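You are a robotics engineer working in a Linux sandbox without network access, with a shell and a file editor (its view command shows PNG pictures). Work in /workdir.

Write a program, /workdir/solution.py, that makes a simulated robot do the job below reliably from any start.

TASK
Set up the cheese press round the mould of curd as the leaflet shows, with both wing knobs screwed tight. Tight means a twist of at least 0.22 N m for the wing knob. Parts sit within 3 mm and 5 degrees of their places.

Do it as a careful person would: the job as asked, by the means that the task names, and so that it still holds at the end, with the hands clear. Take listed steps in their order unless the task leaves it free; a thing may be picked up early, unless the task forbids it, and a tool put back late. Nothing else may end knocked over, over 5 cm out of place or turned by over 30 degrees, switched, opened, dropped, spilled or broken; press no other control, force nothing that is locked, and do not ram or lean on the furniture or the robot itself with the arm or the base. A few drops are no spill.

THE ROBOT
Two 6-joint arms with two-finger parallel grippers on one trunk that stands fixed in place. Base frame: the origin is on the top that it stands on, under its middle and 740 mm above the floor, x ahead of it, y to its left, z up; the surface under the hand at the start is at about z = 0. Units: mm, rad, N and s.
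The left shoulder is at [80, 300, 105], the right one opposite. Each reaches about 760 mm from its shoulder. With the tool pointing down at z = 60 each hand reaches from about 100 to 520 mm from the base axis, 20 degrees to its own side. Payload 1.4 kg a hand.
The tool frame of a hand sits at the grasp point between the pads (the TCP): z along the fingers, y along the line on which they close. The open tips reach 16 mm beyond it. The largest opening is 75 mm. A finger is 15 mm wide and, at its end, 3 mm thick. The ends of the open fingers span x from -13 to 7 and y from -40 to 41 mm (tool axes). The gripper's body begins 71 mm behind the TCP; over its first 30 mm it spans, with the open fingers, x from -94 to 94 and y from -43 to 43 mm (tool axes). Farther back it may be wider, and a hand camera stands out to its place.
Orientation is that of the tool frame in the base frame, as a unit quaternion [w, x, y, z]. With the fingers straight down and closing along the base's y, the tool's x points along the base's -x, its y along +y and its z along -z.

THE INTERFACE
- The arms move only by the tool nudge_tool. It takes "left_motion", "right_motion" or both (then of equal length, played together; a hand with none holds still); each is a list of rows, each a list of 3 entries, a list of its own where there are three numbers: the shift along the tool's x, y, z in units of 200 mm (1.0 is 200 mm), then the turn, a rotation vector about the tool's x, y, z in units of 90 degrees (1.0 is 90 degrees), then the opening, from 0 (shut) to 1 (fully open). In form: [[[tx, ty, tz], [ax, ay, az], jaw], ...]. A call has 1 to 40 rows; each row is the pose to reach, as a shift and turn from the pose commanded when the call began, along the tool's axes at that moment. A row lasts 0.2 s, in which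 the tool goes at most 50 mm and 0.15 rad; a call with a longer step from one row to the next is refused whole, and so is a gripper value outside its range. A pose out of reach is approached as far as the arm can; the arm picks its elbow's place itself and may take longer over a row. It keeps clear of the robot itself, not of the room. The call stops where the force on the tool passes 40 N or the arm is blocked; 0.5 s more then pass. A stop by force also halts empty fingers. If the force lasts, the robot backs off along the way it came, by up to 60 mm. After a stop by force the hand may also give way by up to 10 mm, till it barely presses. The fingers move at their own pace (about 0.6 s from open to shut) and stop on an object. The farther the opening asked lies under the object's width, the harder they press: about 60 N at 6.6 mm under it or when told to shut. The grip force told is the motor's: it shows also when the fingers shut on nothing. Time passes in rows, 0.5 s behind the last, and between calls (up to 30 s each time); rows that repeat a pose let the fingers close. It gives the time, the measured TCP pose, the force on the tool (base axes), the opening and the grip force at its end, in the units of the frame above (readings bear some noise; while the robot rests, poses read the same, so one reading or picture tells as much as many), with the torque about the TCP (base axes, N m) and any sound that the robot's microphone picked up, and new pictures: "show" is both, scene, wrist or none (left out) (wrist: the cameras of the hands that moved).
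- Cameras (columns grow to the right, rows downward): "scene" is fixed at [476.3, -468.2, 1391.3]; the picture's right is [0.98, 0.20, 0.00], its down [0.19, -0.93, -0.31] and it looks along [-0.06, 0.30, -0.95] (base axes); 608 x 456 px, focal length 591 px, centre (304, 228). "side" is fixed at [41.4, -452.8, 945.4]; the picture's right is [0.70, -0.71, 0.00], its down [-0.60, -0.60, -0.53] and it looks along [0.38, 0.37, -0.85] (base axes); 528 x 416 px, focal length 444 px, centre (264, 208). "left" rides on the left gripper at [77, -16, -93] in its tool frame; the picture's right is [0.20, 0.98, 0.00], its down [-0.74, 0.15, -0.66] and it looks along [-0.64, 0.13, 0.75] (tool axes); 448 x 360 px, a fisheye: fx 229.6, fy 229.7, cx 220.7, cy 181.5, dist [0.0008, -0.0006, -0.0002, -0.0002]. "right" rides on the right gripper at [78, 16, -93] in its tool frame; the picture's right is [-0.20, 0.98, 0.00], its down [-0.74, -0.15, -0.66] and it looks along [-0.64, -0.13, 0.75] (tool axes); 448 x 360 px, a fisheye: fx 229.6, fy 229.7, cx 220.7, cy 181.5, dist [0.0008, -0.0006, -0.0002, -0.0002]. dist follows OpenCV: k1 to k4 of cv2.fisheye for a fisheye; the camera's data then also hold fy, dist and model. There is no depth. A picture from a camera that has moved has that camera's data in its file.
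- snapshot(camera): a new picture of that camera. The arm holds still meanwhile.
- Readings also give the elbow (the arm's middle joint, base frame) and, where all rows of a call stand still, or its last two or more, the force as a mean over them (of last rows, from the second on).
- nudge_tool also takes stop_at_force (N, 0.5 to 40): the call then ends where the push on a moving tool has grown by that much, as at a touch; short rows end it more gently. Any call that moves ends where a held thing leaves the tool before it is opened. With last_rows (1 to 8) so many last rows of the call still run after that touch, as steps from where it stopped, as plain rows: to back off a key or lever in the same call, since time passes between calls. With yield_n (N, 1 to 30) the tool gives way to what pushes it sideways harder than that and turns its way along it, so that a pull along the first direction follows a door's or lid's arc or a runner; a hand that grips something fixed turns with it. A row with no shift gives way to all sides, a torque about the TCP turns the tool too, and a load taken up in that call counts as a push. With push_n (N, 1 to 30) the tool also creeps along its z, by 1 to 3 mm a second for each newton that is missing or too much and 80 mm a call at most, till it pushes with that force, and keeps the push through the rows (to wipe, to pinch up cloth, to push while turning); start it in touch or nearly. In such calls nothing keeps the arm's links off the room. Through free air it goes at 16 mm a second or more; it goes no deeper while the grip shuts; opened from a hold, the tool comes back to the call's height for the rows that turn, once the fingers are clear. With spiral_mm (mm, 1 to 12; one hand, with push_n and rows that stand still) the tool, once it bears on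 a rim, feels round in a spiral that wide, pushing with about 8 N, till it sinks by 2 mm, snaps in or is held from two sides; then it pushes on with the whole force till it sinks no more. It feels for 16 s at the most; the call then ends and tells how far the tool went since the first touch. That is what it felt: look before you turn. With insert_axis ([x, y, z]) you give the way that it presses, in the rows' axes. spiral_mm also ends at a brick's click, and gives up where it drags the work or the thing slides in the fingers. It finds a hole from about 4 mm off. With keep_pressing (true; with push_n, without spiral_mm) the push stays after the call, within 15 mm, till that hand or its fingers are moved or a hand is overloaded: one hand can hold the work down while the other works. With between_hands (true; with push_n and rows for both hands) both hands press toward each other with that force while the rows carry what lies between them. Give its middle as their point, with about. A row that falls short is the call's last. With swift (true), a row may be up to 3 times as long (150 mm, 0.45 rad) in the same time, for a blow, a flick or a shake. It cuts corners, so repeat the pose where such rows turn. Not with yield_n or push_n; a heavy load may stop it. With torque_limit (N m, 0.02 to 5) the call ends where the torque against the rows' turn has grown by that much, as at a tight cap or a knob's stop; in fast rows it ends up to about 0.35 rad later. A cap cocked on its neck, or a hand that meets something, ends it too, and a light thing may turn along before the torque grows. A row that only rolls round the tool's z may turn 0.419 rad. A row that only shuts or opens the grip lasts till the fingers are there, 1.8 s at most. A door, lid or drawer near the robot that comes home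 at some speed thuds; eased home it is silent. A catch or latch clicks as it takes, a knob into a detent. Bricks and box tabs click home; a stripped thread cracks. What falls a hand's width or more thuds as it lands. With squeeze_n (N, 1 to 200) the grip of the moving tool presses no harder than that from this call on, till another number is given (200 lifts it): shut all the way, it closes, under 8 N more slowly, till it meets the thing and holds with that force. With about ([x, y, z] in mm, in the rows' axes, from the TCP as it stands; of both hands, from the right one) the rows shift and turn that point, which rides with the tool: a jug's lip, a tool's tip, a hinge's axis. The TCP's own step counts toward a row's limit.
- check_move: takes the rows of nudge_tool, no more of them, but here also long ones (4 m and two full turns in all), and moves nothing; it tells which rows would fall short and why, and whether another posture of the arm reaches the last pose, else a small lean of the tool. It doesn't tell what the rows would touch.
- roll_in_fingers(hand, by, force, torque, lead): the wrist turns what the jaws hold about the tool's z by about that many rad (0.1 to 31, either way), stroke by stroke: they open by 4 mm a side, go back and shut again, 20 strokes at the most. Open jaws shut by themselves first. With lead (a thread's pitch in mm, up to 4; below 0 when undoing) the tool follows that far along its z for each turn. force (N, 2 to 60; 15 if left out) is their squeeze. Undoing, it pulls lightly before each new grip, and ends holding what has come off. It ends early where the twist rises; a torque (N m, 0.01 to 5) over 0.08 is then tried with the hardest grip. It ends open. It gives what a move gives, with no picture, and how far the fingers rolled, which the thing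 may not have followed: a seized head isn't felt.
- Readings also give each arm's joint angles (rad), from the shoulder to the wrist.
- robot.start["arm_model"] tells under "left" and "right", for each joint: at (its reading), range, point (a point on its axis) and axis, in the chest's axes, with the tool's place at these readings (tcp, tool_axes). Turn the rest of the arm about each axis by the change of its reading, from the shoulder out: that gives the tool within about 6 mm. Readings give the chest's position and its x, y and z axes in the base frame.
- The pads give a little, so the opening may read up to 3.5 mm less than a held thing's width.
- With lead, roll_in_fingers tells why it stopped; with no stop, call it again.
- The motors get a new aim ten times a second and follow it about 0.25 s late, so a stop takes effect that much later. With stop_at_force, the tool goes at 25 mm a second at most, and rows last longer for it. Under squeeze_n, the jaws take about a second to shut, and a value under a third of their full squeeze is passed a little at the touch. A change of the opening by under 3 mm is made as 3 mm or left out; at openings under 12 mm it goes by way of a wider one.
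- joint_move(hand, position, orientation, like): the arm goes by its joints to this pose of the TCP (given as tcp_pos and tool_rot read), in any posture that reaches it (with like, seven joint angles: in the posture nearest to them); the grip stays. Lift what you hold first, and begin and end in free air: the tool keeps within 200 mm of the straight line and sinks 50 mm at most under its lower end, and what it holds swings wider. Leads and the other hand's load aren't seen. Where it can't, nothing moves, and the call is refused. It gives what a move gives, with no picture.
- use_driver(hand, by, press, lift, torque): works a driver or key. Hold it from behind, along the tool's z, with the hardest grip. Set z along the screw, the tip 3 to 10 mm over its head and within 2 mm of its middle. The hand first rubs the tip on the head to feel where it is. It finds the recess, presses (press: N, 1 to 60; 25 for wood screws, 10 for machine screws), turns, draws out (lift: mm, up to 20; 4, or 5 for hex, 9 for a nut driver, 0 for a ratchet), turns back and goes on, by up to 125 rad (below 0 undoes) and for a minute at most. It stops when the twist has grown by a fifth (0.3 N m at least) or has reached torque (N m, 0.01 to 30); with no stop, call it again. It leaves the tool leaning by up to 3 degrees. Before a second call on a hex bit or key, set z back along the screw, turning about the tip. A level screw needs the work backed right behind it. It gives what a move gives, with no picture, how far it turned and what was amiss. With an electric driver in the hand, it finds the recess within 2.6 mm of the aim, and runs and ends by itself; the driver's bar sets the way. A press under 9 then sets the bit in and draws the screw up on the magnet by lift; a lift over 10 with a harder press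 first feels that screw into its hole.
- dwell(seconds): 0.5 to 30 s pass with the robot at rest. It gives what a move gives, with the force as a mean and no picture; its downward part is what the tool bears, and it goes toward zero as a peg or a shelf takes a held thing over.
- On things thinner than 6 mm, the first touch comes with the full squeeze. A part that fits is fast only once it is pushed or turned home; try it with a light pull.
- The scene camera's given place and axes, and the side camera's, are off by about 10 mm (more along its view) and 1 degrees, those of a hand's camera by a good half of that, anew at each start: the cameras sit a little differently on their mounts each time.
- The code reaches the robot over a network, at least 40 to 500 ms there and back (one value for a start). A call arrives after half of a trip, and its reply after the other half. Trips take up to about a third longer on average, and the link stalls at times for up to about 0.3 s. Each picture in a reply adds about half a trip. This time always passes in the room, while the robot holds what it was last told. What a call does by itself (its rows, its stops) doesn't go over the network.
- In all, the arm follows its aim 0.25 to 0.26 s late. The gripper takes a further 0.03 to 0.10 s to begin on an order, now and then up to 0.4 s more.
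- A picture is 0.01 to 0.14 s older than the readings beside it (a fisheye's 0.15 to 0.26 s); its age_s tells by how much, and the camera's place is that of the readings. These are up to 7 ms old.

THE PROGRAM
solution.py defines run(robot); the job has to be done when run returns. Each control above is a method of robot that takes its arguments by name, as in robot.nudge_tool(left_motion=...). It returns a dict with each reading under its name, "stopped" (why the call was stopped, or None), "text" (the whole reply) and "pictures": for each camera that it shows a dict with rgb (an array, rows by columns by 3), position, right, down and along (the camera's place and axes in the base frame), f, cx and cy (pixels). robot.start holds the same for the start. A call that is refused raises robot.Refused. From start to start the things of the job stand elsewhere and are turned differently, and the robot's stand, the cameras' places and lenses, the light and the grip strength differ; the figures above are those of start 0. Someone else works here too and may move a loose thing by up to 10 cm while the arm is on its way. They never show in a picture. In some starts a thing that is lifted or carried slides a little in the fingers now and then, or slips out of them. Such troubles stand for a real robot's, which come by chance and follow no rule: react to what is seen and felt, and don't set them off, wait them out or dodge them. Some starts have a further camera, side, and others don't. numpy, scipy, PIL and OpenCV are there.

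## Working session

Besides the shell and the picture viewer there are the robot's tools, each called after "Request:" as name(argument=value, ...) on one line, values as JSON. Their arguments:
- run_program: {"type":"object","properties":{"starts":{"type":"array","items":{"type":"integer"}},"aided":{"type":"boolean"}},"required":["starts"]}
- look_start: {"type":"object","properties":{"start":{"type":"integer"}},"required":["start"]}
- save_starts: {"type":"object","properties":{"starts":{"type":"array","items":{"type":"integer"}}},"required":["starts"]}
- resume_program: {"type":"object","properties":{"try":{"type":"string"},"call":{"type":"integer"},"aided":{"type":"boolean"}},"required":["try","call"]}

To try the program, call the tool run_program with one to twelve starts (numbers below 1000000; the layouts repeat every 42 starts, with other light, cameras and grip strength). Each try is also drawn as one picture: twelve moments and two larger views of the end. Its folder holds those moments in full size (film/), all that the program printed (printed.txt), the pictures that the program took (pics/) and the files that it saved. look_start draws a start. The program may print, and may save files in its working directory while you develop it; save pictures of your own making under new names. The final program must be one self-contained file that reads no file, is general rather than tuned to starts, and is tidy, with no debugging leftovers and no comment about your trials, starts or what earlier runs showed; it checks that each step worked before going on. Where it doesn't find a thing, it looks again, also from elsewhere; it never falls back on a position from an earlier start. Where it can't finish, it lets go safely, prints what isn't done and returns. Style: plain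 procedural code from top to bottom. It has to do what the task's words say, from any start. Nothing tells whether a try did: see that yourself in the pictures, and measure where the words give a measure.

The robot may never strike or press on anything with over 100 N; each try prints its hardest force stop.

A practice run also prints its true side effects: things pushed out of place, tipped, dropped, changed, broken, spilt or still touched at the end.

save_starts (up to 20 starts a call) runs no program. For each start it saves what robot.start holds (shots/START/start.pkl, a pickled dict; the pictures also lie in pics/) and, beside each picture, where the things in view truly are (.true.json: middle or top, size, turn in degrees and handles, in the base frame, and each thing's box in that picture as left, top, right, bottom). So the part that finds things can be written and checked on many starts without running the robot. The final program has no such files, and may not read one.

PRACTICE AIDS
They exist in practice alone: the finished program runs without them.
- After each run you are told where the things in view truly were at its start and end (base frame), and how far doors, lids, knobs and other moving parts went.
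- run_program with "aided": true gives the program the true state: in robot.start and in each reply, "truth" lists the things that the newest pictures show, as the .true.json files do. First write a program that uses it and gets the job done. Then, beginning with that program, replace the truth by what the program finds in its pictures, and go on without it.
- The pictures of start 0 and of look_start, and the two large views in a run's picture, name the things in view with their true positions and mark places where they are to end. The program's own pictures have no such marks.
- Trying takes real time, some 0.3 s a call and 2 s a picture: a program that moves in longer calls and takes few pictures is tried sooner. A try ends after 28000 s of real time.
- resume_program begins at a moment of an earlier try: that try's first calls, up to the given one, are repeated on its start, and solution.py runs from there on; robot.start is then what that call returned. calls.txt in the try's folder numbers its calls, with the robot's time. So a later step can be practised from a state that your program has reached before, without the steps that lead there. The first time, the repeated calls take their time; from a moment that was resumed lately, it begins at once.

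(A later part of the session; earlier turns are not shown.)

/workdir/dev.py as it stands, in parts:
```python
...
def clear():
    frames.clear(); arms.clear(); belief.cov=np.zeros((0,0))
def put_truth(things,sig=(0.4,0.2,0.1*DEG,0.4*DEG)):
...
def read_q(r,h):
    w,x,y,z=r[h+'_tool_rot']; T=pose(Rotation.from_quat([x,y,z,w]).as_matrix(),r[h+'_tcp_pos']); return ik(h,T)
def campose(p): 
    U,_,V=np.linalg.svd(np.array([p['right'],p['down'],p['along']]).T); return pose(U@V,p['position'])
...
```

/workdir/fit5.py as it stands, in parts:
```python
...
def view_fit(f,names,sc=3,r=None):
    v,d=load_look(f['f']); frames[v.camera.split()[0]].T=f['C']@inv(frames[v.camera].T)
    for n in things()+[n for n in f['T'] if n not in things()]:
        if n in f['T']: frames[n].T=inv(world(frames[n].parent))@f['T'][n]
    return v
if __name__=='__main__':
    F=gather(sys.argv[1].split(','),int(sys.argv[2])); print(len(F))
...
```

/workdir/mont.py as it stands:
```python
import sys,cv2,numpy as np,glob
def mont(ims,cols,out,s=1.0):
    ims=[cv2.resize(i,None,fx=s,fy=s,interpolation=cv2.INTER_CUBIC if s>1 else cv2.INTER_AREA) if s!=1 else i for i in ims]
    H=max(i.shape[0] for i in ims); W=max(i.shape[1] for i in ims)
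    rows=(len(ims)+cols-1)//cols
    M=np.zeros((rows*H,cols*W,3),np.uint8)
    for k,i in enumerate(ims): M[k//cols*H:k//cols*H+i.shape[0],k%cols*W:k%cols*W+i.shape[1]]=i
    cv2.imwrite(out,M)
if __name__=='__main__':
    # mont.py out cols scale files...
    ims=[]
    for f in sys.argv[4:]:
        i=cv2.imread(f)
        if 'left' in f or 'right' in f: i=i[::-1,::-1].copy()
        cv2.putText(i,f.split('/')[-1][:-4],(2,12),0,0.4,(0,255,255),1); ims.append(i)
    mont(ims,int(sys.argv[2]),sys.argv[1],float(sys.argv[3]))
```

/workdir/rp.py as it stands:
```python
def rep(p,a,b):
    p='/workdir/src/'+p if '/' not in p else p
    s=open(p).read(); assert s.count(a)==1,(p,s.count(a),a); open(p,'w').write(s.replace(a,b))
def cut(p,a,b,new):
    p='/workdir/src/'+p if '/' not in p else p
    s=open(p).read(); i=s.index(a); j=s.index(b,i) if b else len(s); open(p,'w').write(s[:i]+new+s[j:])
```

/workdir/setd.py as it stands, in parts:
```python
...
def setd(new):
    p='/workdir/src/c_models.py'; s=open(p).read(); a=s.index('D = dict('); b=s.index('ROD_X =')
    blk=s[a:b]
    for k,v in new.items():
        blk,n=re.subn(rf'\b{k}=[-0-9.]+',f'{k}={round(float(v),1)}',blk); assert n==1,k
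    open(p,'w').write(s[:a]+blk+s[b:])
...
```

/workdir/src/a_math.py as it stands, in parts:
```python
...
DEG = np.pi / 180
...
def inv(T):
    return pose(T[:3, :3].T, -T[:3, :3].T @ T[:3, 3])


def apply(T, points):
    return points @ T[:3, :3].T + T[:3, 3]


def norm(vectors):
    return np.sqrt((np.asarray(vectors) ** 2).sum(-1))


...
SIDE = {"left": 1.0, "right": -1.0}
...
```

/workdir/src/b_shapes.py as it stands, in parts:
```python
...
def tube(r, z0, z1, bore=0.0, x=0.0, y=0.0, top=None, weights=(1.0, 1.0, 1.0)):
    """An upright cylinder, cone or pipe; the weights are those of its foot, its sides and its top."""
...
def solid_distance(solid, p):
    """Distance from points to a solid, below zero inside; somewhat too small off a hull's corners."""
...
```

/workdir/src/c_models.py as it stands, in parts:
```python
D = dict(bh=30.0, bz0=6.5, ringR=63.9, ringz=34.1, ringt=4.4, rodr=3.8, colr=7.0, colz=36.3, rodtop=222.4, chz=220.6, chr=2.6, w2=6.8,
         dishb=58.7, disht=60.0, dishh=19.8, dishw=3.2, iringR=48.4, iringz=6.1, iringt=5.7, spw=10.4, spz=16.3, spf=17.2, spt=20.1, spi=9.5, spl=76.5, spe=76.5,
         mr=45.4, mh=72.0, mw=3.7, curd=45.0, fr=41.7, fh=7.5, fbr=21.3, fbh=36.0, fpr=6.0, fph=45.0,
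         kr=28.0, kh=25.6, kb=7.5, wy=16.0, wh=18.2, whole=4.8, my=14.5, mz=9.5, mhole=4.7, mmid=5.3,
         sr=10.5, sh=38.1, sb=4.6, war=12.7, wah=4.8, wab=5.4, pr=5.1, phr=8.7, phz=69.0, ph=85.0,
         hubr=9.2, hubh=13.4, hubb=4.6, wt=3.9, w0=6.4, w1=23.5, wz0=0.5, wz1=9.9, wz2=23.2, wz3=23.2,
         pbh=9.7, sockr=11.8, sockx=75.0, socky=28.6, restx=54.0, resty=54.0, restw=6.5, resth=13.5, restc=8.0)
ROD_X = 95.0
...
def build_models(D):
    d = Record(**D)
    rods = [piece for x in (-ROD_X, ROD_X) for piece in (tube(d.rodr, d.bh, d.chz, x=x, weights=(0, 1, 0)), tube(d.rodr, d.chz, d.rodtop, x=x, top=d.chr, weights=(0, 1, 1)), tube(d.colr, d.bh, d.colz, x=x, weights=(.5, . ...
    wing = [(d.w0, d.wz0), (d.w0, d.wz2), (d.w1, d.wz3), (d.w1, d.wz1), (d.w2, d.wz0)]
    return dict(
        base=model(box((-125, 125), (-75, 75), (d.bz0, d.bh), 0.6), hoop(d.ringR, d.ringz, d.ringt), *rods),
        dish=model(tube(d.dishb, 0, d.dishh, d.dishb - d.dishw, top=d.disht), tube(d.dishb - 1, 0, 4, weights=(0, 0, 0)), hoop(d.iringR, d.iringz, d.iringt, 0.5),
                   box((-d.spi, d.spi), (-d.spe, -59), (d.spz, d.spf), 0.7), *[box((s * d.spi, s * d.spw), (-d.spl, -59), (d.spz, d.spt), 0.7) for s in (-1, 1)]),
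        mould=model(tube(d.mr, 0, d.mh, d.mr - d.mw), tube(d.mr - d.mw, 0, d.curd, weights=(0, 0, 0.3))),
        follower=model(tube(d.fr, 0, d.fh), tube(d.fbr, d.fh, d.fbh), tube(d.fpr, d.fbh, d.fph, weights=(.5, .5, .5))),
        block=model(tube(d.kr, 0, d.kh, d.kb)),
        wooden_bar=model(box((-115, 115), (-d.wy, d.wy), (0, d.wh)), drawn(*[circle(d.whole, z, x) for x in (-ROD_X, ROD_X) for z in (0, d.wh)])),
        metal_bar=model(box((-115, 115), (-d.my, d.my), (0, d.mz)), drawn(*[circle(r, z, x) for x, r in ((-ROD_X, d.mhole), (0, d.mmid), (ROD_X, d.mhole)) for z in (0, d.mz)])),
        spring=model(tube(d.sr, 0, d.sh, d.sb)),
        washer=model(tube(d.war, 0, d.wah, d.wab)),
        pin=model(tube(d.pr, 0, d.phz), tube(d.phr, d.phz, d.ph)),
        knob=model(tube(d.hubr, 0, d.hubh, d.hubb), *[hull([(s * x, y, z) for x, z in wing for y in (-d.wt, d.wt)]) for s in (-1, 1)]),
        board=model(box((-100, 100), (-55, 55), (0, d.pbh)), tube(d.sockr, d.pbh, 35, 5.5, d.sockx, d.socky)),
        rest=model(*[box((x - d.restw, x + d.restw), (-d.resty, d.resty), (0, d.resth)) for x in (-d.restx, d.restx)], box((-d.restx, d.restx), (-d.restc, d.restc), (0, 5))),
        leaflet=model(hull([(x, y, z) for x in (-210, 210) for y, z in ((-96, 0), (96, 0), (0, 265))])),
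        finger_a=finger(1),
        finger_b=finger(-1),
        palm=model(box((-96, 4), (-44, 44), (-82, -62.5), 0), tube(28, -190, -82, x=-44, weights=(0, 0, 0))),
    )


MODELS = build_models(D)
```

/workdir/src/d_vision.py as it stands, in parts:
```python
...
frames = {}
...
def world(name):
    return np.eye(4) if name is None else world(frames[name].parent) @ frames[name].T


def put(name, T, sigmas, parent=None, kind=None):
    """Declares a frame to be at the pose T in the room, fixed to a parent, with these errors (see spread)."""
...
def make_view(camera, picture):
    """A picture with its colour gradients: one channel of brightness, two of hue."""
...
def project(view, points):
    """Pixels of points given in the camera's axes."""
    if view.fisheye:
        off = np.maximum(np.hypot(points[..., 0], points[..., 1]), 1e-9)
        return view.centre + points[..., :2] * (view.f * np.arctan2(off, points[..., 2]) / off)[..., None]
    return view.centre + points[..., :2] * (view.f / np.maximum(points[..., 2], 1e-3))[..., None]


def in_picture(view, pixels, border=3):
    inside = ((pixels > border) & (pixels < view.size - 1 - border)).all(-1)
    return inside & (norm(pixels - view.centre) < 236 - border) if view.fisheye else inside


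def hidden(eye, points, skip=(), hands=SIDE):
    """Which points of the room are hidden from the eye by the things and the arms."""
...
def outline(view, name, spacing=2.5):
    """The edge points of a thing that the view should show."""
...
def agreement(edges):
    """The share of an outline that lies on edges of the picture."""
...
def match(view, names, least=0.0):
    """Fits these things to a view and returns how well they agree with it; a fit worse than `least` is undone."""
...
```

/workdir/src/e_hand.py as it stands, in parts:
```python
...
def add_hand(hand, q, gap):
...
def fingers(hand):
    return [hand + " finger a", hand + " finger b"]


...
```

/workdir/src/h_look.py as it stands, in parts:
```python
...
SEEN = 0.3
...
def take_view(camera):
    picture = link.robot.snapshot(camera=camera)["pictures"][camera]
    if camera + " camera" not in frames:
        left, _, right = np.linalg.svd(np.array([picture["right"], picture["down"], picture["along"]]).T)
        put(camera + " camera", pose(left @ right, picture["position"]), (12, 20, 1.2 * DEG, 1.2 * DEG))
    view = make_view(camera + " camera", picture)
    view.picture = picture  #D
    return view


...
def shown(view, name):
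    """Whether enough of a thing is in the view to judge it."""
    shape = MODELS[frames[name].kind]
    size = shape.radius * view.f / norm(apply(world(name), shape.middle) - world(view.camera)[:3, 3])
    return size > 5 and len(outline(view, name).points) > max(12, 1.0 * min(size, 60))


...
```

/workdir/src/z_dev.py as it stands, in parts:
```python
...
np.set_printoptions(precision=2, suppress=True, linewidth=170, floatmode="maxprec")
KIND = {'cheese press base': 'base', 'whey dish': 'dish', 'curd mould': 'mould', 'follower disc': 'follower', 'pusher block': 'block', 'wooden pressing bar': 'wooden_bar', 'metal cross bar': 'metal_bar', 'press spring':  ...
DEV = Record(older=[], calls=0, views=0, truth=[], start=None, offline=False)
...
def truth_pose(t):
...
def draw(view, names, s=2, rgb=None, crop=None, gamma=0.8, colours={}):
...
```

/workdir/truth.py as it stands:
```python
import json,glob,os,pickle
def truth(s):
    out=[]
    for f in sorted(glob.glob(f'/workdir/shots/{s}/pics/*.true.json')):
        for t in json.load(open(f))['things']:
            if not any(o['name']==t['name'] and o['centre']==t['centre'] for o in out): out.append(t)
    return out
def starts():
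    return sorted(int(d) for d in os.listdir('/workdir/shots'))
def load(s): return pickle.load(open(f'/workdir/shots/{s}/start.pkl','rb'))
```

```bash
cd /workdir && cat > t19.py <<'EOF'
from dev import *
import truth as tr
# fit cameras of the start shots to the true things; save camera poses
out={}
for s in tr.starts():
    r=tr.load(s); clear()
    for h in SIDE: add_hand(h,read_q(r,h),75.)
    names=put_truth(tr.truth(s))
    for cam,p in r['pictures'].items():
        if cam not in SIDE: put(cam+' camera',campose(p),(12,20,1.2*DEG,1.2*DEG))
        v=make_view(cam+' camera',p)
        if cam in SIDE: match(v,fingers(cam),SEEN)
        ns=[n for n in names if n!='leaflet' and shown(v,n)]
        sc=match(v,ns); sc=match(v,ns)
        out[s,cam]=(world(cam+' camera'),sc,len(ns),{n:round(agreement(outline(v,n)),2) for n in ns})
    print(s,{c:(round(out[s,c][1],2),out[s,c][2]) for c in r['pictures']},flush=True)
pickle.dump(out,open('shotcams.pkl','wb'))
print([t for t in tr.truth(0) if t['name'] in('leaflet','peg board','bar rest')])
EOF
time OMP_NUM_THREADS=1 python3 t19.py | sed 's/np.float64//g; s/[(){}]//g' | tr -d "'" | cut -c1-600
```

```text
0 scene: 0.71, 15, right: 0.67, 5, left: 0.71, 7, side: 0.74, 11
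1 scene: 0.78, 15, right: 0.68, 2, left: 0.7, 5, side: 0.7, 13
2 scene: 0.74, 14, right: 0.75, 4, left: 0.7, 7, side: 0.74, 13
3 scene: 0.73, 13, right: 0.71, 5, left: 0.73, 7, side: 0.69, 13
4 scene: 0.78, 15, right: 0.66, 2, left: 0.62, 5, side: 0.75, 13
5 scene: 0.77, 12, right: 0.77, 4, left: 0.64, 6, side: 0.7, 11
6 scene: 0.7, 12, right: 0.68, 2, left: 0.73, 6, side: 0.72, 13
7 scene: 0.76, 14, right: 0.67, 2, left: 0.71, 7, side: 0.65, 11
8 scene: 0.74, 12, right: 0.66, 4, left: 0.73, 8, side: 0.69, 11
9 scene: 0.73, 12, right: 0.66, 5, left: 0.67, 6, side: 0.68, 13
10 scene: 0.73, 15, right: 0.76, 3, left: 0.63, 6, side: 0.75, 14
11 scene: 0.76, 14, right: 0.7, 5, left: 0.7, 8, side: 0.74, 13
12 scene: 0.78, 16, right: 0.65, 3, left: 0.68, 9, side: 0.76, 14
13 scene: 0.72, 15, right: 0.71, 3, left: 0.72, 6, side: 0.7, 12
14 scene: 0.74, 15, right: 0.72, 3, left: 0.69, 7, side: 0.66, 13
15 scene: 0.71, 16, right: 0.74, 3, left: 0.68, 9, side: 0.7, 12
16 scene: 0.76, 15, right: 0.63, 2, left: 0.7, 6, side: 0.68, 12
17 scene: 0.72, 13, right: 0.67, 4, left: 0.69, 9, side: 0.73, 14
19 scene: 0.78, 15, right: 0.79, 1, left: 0.75, 6, side: 0.72, 15
21 scene: 0.75, 15, right: 0.73, 2, left: 0.69, 10, side: 0.72, 14
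22 scene: 0.73, 11, right: 0.74, 5, left: 0.67, 6, side: 0.66, 11
23 scene: 0.72, 14, right: 0.72, 2, left: 0.66, 11, side: 0.67, 13
24 scene: 0.76, 16, right: 0.75, 3, left: 0.69, 10, side: 0.64, 14
25 scene: 0.73, 16, right: 0.63, 3, left: 0.63, 7, side: 0.73, 15
26 scene: 0.8, 13, right: 0.61, 2, left: 0.66, 7, side: 0.71, 13
27 scene: 0.74, 15, right: 0.7, 3, left: 0.68, 5, side: 0.65, 11
28 scene: 0.76, 15, right: 0.73, 2, left: 0.74, 9, side: 0.74, 14
29 scene: 0.77, 16, right: 0.62, 2, left: 0.76, 9, side: 0.75, 16
30 scene: 0.76, 13, right: 0.66, 4, left: 0.65, 6, side: 0.73, 14
32 scene: 0.78, 14, right: 0.67, 3, left: 0.67, 10, side: 0.75, 12
33 scene: 0.77, 16, right: 0.7, 9, left: 0.71, 5, side: 0.72, 15
34 scene: 0.75, 13, right: 0.65, 4, left: 0.64, 6, side: 0.69, 14
35 scene: 0.75, 14, right: 0.74, 1, left: 0.72, 7, side: 0.75, 11
36 scene: 0.76, 13, right: 0.73, 4, left: 0.73, 6, side: 0.72, 13
37 scene: 0.8, 12, right: 0.7, 4, left: 0.71, 7, side: 0.72, 13
38 scene: 0.77, 14, right: 0.63, 4, left: 0.7, 6, side: 0.71, 12
39 scene: 0.77, 15, right: 0.6, 2, left: 0.72, 7, side: 0.7, 13
40 scene: 0.75, 14, right: 0.72, 6, left: 0.71, 5, side: 0.68, 12
41 scene: 0.73, 16, right: 0.72, 2, left: 0.69, 8, side: 0.75, 15
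42 scene: 0.8, 14, right: 0.66, 5, left: 0.71, 7, side: 0.76, 15
43 scene: 0.78, 15, right: 0.72, 2, left: 0.73, 6, side: 0.71, 13
44 scene: 0.73, 15, right: 0.75, 4, left: 0.64, 7, side: 0.71, 12
60 scene: 0.75, 15, right: 0.71, 1, left: 0.64, 5, side: 0.68, 15
[name: peg board, centre: [412.0, 329.0, 18.0], size: [200.0, 110.0, 35.0], yaw: -82.0, tilt: 0, foot_top_z: [0.0, 35.0], box: [153, 57, 373, 170], name: leaflet, centre: [662.0, -279.0, 133.0], size: [420.0, 193.0, 265.0], yaw: -86.0, tilt: 0, foot_top_z: [0.0, 265.0], box: [-39, 144, 56, 332]]
real	0m53.854s
user	0m53.498s
sys	0m0.351s
```

```bash
cd /workdir && cat > t20.py <<'EOF'
from dev import *
import truth as tr
cams=pickle.load(open('shotcams.pkl','rb'))
def shot(s,cam):
    r=tr.load(s); clear()
    for h in SIDE: add_hand(h,read_q(r,h),75.)
    names=put_truth(tr.truth(s)); p=r['pictures'][cam]
    if cam in SIDE: frames[cam].T=cams[s,cam][0]@inv(frames[cam+' camera'].T)
    else: put(cam+' camera',cams[s,cam][0],(12,20,1.2*DEG,1.2*DEG))
    v=make_view(cam+' camera',p); v.picture=p
    return v,names
if __name__=='__main__':
    ims=[]
    for s,c in ((5,'scene'),(16,'scene'),(0,'side'),(6,'right'),(7,'side'),(26,'right')):
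        v,n=shot(s,c); ims.append(draw(v,['leaflet'],1,v.picture['rgb']))
    mont(ims,3,'v/a.png')
EOF
OMP_NUM_THREADS=1 python3 t20.py
```

```text
(no output)
```

View /workdir/v/a.png

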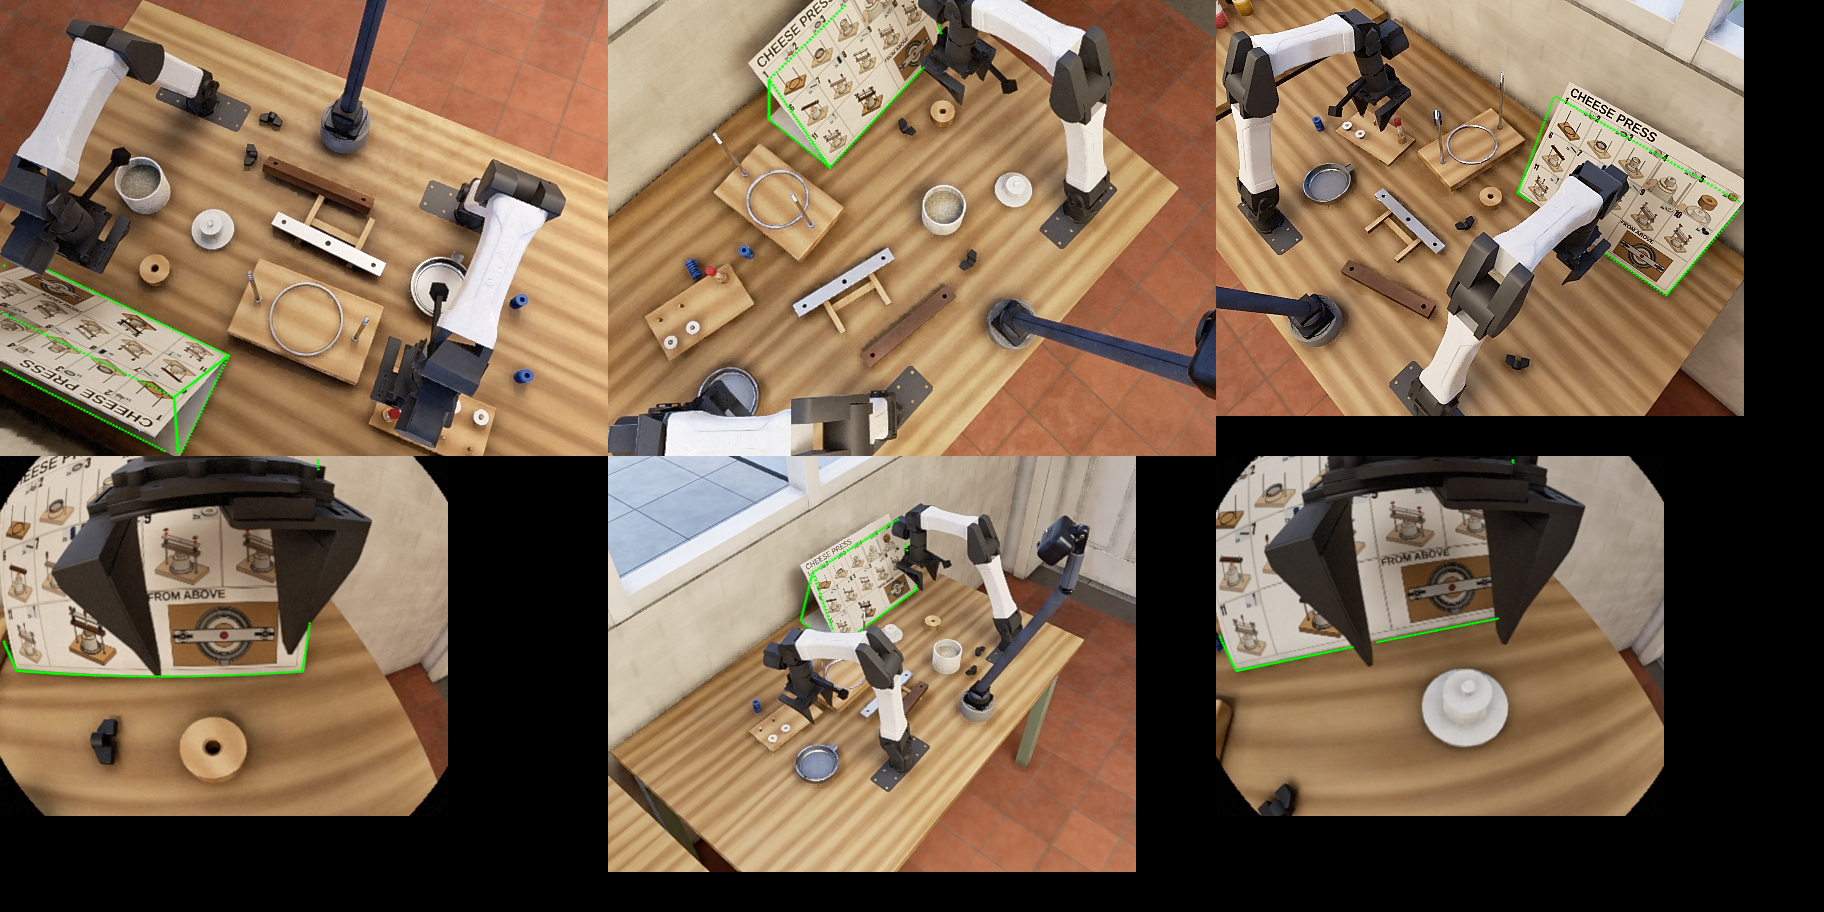

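```bash
cd /workdir && python3 - <<'EOF'
from rp import *
rep('c_models.py','(96, 0), (0, 265))','(96, 0), (39, 265))')
EOF
cat > t21.py <<'EOF'
from t20 import *
def top_points(kind,T,n=14):
    sh=MODELS[kind]; c=apply(T,sh.corners); lo,hi=c.min(0),c.max(0)
    g=np.stack(np.meshgrid(np.linspace(lo[0],hi[0],n+2)[1:-1],np.linspace(lo[1],hi[1],n+2)[1:-1],np.linspace(hi[2],0,60),indexing='ij'),-1).reshape(n*n,60,3)
    ins=np.min([solid_distance(s,apply(inv(T),g)) for s in sh.solids],0)<-0.5
    return g[np.arange(n*n),ins.argmax(1)][ins.any(1)]
S={}
grid=np.array([(x,y,0.) for x in range(100,620,20) for y in range(-450,550,20)])
ims=[]
for s in tr.starts():
    for cam in ('scene','side','left','right'):
        v,names=shot(s,cam); C=world(v.camera)
        def col(P,skip=()):
            px=project(v,apply(inv(C),P)); k=in_picture(v,px); 
            if k.any(): k[k]=~hidden(C[:3,3],P[k],skip)
            px=px[k].round().astype(int); return np.log(v.rgb[px[:,1],px[:,0]]+8)
        g=grid[norm(grid-C[:3,3])<(450 if cam in SIDE else 4000)]
        tb=col(g); ref=np.median(tb,0)
        S.setdefault('table',[]).append((tb-ref)[::8]); S.setdefault('ref',[]).append(ref[None])
        for n in names:
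            k=frames[n].kind
            if k!='leaflet' and cams[s,cam][3].get(n,0)<0.4: continue
            P=top_points(k,world(n))
            if k=='pin': P=P[P[:,2]>80]
            c=col(P,[n])
            if len(c): S.setdefault(k,[]).append((c-ref)[np.random.permutation(len(c))[:30]])
pickle.dump(S,open('col.pkl','wb'))
def feat(c): return np.stack([c.mean(1),c[:,0]-c[:,2],c[:,0]-c[:,1]],1)
for k,v in S.items():
    f=feat(np.vstack(v)); m=np.array([np.median(feat(x),0) for x in v])
    print(f'{k:11s}',len(v),*[np.percentile(f[:,i],[10,50,90]).round(2) for i in range(3)],'| medians',*[np.percentile(m[:,i],[2,98]).round(2) for i in range(3)])
EOF
time OMP_NUM_THREADS=1 python3 t21.py
```

```text
table       172 [-0.4   0.    0.25] [-0.14 -0.01  0.14] [-0.08 -0.01  0.06] | medians [-0.08  0.06] [-0.05  0.02] [-0.03  0.01]
ref         172 [4.52 4.68 4.8 ] [0.61 0.72 0.79] [0.24 0.3  0.33] | medians [4.43 4.89] [0.57 0.86] [0.23 0.37]
base        145 [-0.05  0.28  0.45] [-0.42 -0.14  0.01] [-0.15 -0.07  0.  ] | medians [0.12 0.42] [-0.27 -0.05] [-0.12 -0.02]
dish        111 [-0.21  0.3   0.62] [-0.94 -0.71 -0.55] [-0.38 -0.27 -0.21] | medians [0.06 0.77] [-0.99 -0.55] [-0.39 -0.22]
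mould       95 [-0.2   0.34  0.65] [-0.65 -0.5  -0.37] [-0.27 -0.22 -0.17] | medians [-0.35  0.58] [-0.72 -0.39] [-0.27 -0.18]
follower    117 [0.4  0.64 0.77] [-0.73 -0.66 -0.58] [-0.3  -0.27 -0.23] | medians [0.47 0.79] [-0.75 -0.58] [-0.3  -0.22]
block       103 [0.2  0.37 0.51] [-0.28 -0.14 -0.02] [-0.14 -0.08 -0.02] | medians [0.17 0.5 ] [-0.27 -0.04] [-0.13 -0.02]
wooden_bar  79 [-0.54 -0.37 -0.16] [-0.18 -0.08  0.03] [0.03 0.08 0.14] | medians [-0.58 -0.1 ] [-0.19  0.02] [0.01 0.14]
pin         92 [-0.7  -0.36 -0.07] [0.1  0.42 0.79] [0.42 0.76 1.04] | medians [-0.9  -0.03] [-0.09  0.87] [0.34 1.16]
spring      211 [-0.51 -0.2   0.01] [-1.86 -1.54 -0.97] [-0.82 -0.61 -0.29] | medians [-0.63  0.06] [-1.99 -0.86] [-0.91 -0.26]
metal_bar   102 [0.45 0.61 0.73] [-0.85 -0.73 -0.61] [-0.34 -0.29 -0.24] | medians [0.45 0.78] [-0.9  -0.57] [-0.36 -0.23]
washer      187 [0.54 0.69 0.8 ] [-0.74 -0.65 -0.54] [-0.3  -0.26 -0.21] | medians [0.3  0.85] [-0.8  -0.51] [-0.32 -0.21]
knob        197 [-1.39 -1.05 -0.69] [-0.86 -0.62 -0.17] [-0.32 -0.21 -0.02] | medians [-1.37 -0.6 ] [-0.89 -0.24] [-0.33 -0.05]
board       124 [-0.07  0.23  0.42] [-0.25 -0.08  0.06] [-0.12 -0.04  0.03] | medians [0.11 0.36] [-0.2   0.02] [-0.09  0.01]
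leaflet     103 [-0.4   0.47  0.67] [-0.61 -0.52 -0.22] [-0.25 -0.21 -0.08] | medians [-1.2   0.64] [-0.61 -0.2 ] [-0.25 -0.08]
rest        39 [-0.41  0.24  0.43] [-0.23 -0.13 -0.01] [-0.11 -0.06  0.02] | medians [-0.67  0.43] [-0.22  0.01] [-0.11  0.03]
real	0m10.719s
user	0m10.267s
sys	0m0.448s
```

```bash
cd /workdir && cat > t22.py <<'EOF'
from dev import *
import truth as tr
np.set_printoptions(precision=0)
for s in tr.starts()[:30]:
    T=tr.truth(s); B=[t for t in T if t['name']=='peg board']; R=[t for t in T if t['name']=='bar rest']
    o=[]
    if B:
        P=inv(truth_pose(B[0]))
        for t in T:
            if KIND[t['name']] in('washer','pin','spring'):
                p=apply(P,np.array(t['centre']))
                if abs(p[0])<110 and abs(p[1])<60: o.append((t['name'][6:9],p[:2].round().astype(int).tolist(),int(t['foot_top_z'][0])))
    if R:
        P=inv(truth_pose(R[0]))
        for t in T:
            if KIND[t['name']].endswith('bar'): o.append((t['name'][:1],apply(P,np.array(t['centre'])).round().astype(int).tolist(),int(t['tilt'])))
    print(s,str(o).replace("'","").replace(' ',''))
EOF
python3 t22.py; cat > t23.py <<'EOF'
from t20 import *
ims=[]
for s,c in ((0,'left'),(8,'left'),(12,'left'),(5,'left')):
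    v,n=shot(s,c); im=draw(v,['board','rest'],2,v.picture['rgb']); ims.append(im)
mont(ims,2,'v/a.png',0.8)
EOF
python3 t23.py
```

```text
0 [(pin,[76,28],10),(was,[-75,-28],20),(was,[-24,-28],20)]
1 [(pin,[75,28],10),(was,[-75,-28],20),(was,[-25,-28],20)]
2 [(pin,[74,28],10),(spr,[25,11],10),(was,[-75,-28],20),(was,[-25,-28],20)]
3 [(pin,[76,27],10),(was,[-75,-28],20),(was,[-25,-28],20),(w,[0,-33,24],0),(m,[0,33,19],0)]
4 [(pin,[75,29],10),(spr,[66,-32],10),(was,[-74,-28],20),(was,[-24,-28],20)]
5 [(pin,[75,27],10),(was,[-76,-27],20),(was,[-25,-28],20)]
6 [(pin,[74,28],10),(was,[-75,-29],20),(was,[-24,-29],20)]
7 [(pin,[75,28],10),(was,[-76,-28],20),(was,[-26,-27],20)]
8 [(pin,[75,28],10),(spr,[30,16],10),(was,[-74,-28],20),(was,[-24,-29],20)]
9 [(pin,[75,28],10),(was,[-76,-28],20),(was,[-25,-28],20)]
10 [(pin,[76,27],10),(was,[-75,-28],20),(was,[-25,-28],20)]
11 [(pin,[76,28],10),(was,[-75,-28],20),(was,[-25,-28],20)]
12 [(pin,[75,28],10),(was,[-75,-27],20),(was,[-26,-27],20),(w,[-36,-53,24],0),(m,[-1,33,19],0)]
13 [(pin,[75,28],10),(was,[-74,-28],20),(was,[-25,-28],20)]
14 [(pin,[75,28],10),(was,[-75,-28],20),(was,[-25,-28],20),(w,[145,-79,10],0),(m,[0,33,19],0)]
15 [(pin,[75,28],10),(was,[-75,-28],20),(was,[-24,-28],20),(w,[-10,-43,24],0),(m,[0,33,19],0)]
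16 [(pin,[74,28],10),(was,[-75,-28],20),(was,[-26,-28],20)]
17 [(pin,[74,28],10),(was,[-75,-29],20),(was,[-25,-29],20),(w,[108,-97,10],0),(m,[1,33,19],0)]
19 [(w,[24,-44,24],0),(m,[0,33,19],0)]
21 [(w,[-13,-29,24],0),(m,[1,33,19],0)]
22 [(pin,[75,27],10),(was,[-75,-28],20),(was,[-25,-28],20)]
23 [(pin,[75,28],10),(was,[-75,-28],20),(was,[-25,-28],20),(w,[34,-22,24],0),(m,[-1,34,19],0)]
24 [(pin,[75,28],10),(was,[-75,-28],20),(was,[-25,-27],20),(w,[89,-75,10],0),(m,[1,34,19],0)]
25 [(pin,[75,28],10),(was,[-75,-29],20),(was,[-26,-28],20),(w,[-87,-80,10],0),(m,[0,33,19],0)]
26 [(pin,[76,28],10),(was,[-75,-29],20),(was,[-25,-28],20)]
27 [(pin,[75,29],10),(spr,[89,-33],10),(was,[-75,-28],20),(was,[-24,-28],20)]
28 [(pin,[75,29],10),(spr,[19,-19],10),(was,[-75,-29],20),(was,[-24,-28],20),(w,[1,-86,17],33),(m,[0,33,19],0)]
29 [(pin,[75,28],10),(was,[-75,-28],20),(was,[-26,-28],20),(w,[26,-52,24],0),(m,[0,33,19],0)]
30 [(pin,[75,27],10),(was,[-75,-28],20),(was,[-26,-28],20)]
32 [(pin,[75,29],10),(was,[-75,-28],20),(was,[-25,-28],20),(w,[-35,-78,16],28),(m,[0,33,19],0)]Traceback (most recent call last):
  File "/workdir/t23.py", line 4, in <module>
    v,n=shot(s,c); im=draw(v,['board','rest'],2,v.picture['rgb']); ims.append(im)
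                      ~~~~^^^^^^^^^^^^^^^^^^^^^^^^^^^^^^^^^^^^^^^
  File "/workdir/src/z_dev.py", line 44, in draw
    e = outline(view, n, 3.5)
  File "/workdir/src/d_vision.py", line 135, in outline
    T, camera = world(name), world(view.camera)
                ~~~~~^^^^^^
  File "/workdir/src/d_vision.py", line 30, in world
    return np.eye(4) if name is None else world(frames[name].parent) @ frames[name].T
                                                ~~~~~~^^^^^^
KeyError: 'rest'
```

View /workdir/v/a.png

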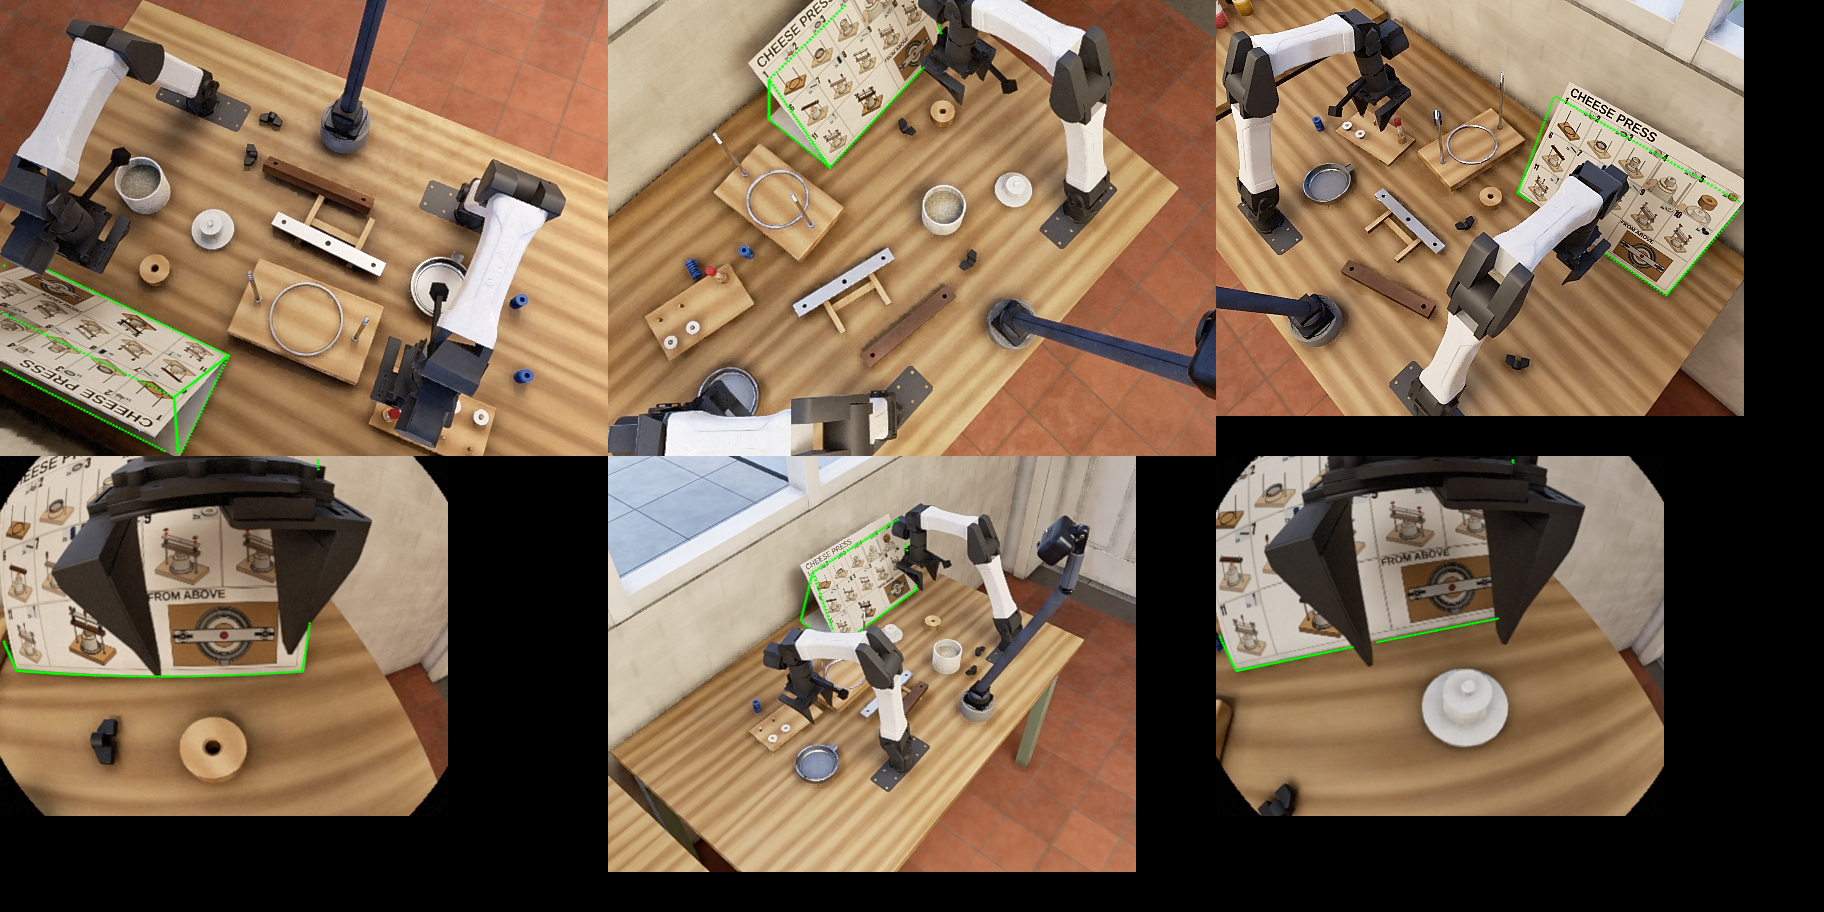

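```bash
cd /workdir && python3 - <<'EOF'
from rp import *
rep('c_models.py','pbh=9.7,','pbh=9.7, shr=8.5, shz=20.0, pgr=4.0, pgz=28.0, pg2r=4.0, pg2z=30.0, pg2y=28.0,')
rep('c_models.py','5.5, d.sockx, d.socky)),','''5.5, d.sockx, d.socky),
                    *[piece for x in (-75, -25) for piece in (tube(d.shr, d.pbh, d.shz, 0, x, -28), tube(d.pgr, d.shz, d.pgz, 0, x, -28), tube(d.pg2r, d.pbh, d.pg2z, 0, x, d.pg2y))]),''')
EOF
time ONLY=board OMP_NUM_THREADS=1 python3 fit5.py 038,030,018 1 pbh,shr,shz,pgr,pgz,pg2r,pg2z,pg2y,sockr,sockx,socky; cat > t23.py <<'EOF'
from fit5 import *
F,D2=pickle.load(open('fit5.pkl','rb')); D.update(D2); MODELS.update(build_models(D))
ims=[]
for f in F[::max(1,len(F)//6)][:6]:
    v=view_fit(f,[]); c=project(v,apply(inv(world(v.camera))@world('board'),np.array([-45,0,18.])))
    ims.append(draw(v,['board'],3,v.picture['rgb'],(c,65)))
mont(ims,3,'v/a.png')
EOF
python3 t23.py
```

```text
36
pbh=9.7>9.17(0.03) shr=8.5>7.62(0.04) shz=20.0>19.95(0.09) pgr=4.0>3.54(0.07) pgz=28.0>27.94(0.09) pg2r=4.0>3.75(0.03) pg2z=30.0>29.01(0.11) pg2y=28.0>28.65(0.09) sockr=11.8>11.84(0.03) sockx=75.0>75.37(0.05) socky=28.6>28.12(0.06)
{'base': np.float64(0.6), 'block': np.float64(0.56), 'board': np.float64(0.61), 'dish': np.float64(0.55), 'follower': np.float64(0.68), 'knob': np.float64(0.64), 'metal_bar': np.float64(0.6), 'mould': np.float64(0.45), 'pin': np.float64(0.68), 'spring': np.float64(0.74), 'washer': np.float64(0.72), 'wooden_bar': np.float64(0.67)} [-0.14 -0.02  1.04]
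real	0m34.041s
user	0m32.275s
sys	0m1.679s
```

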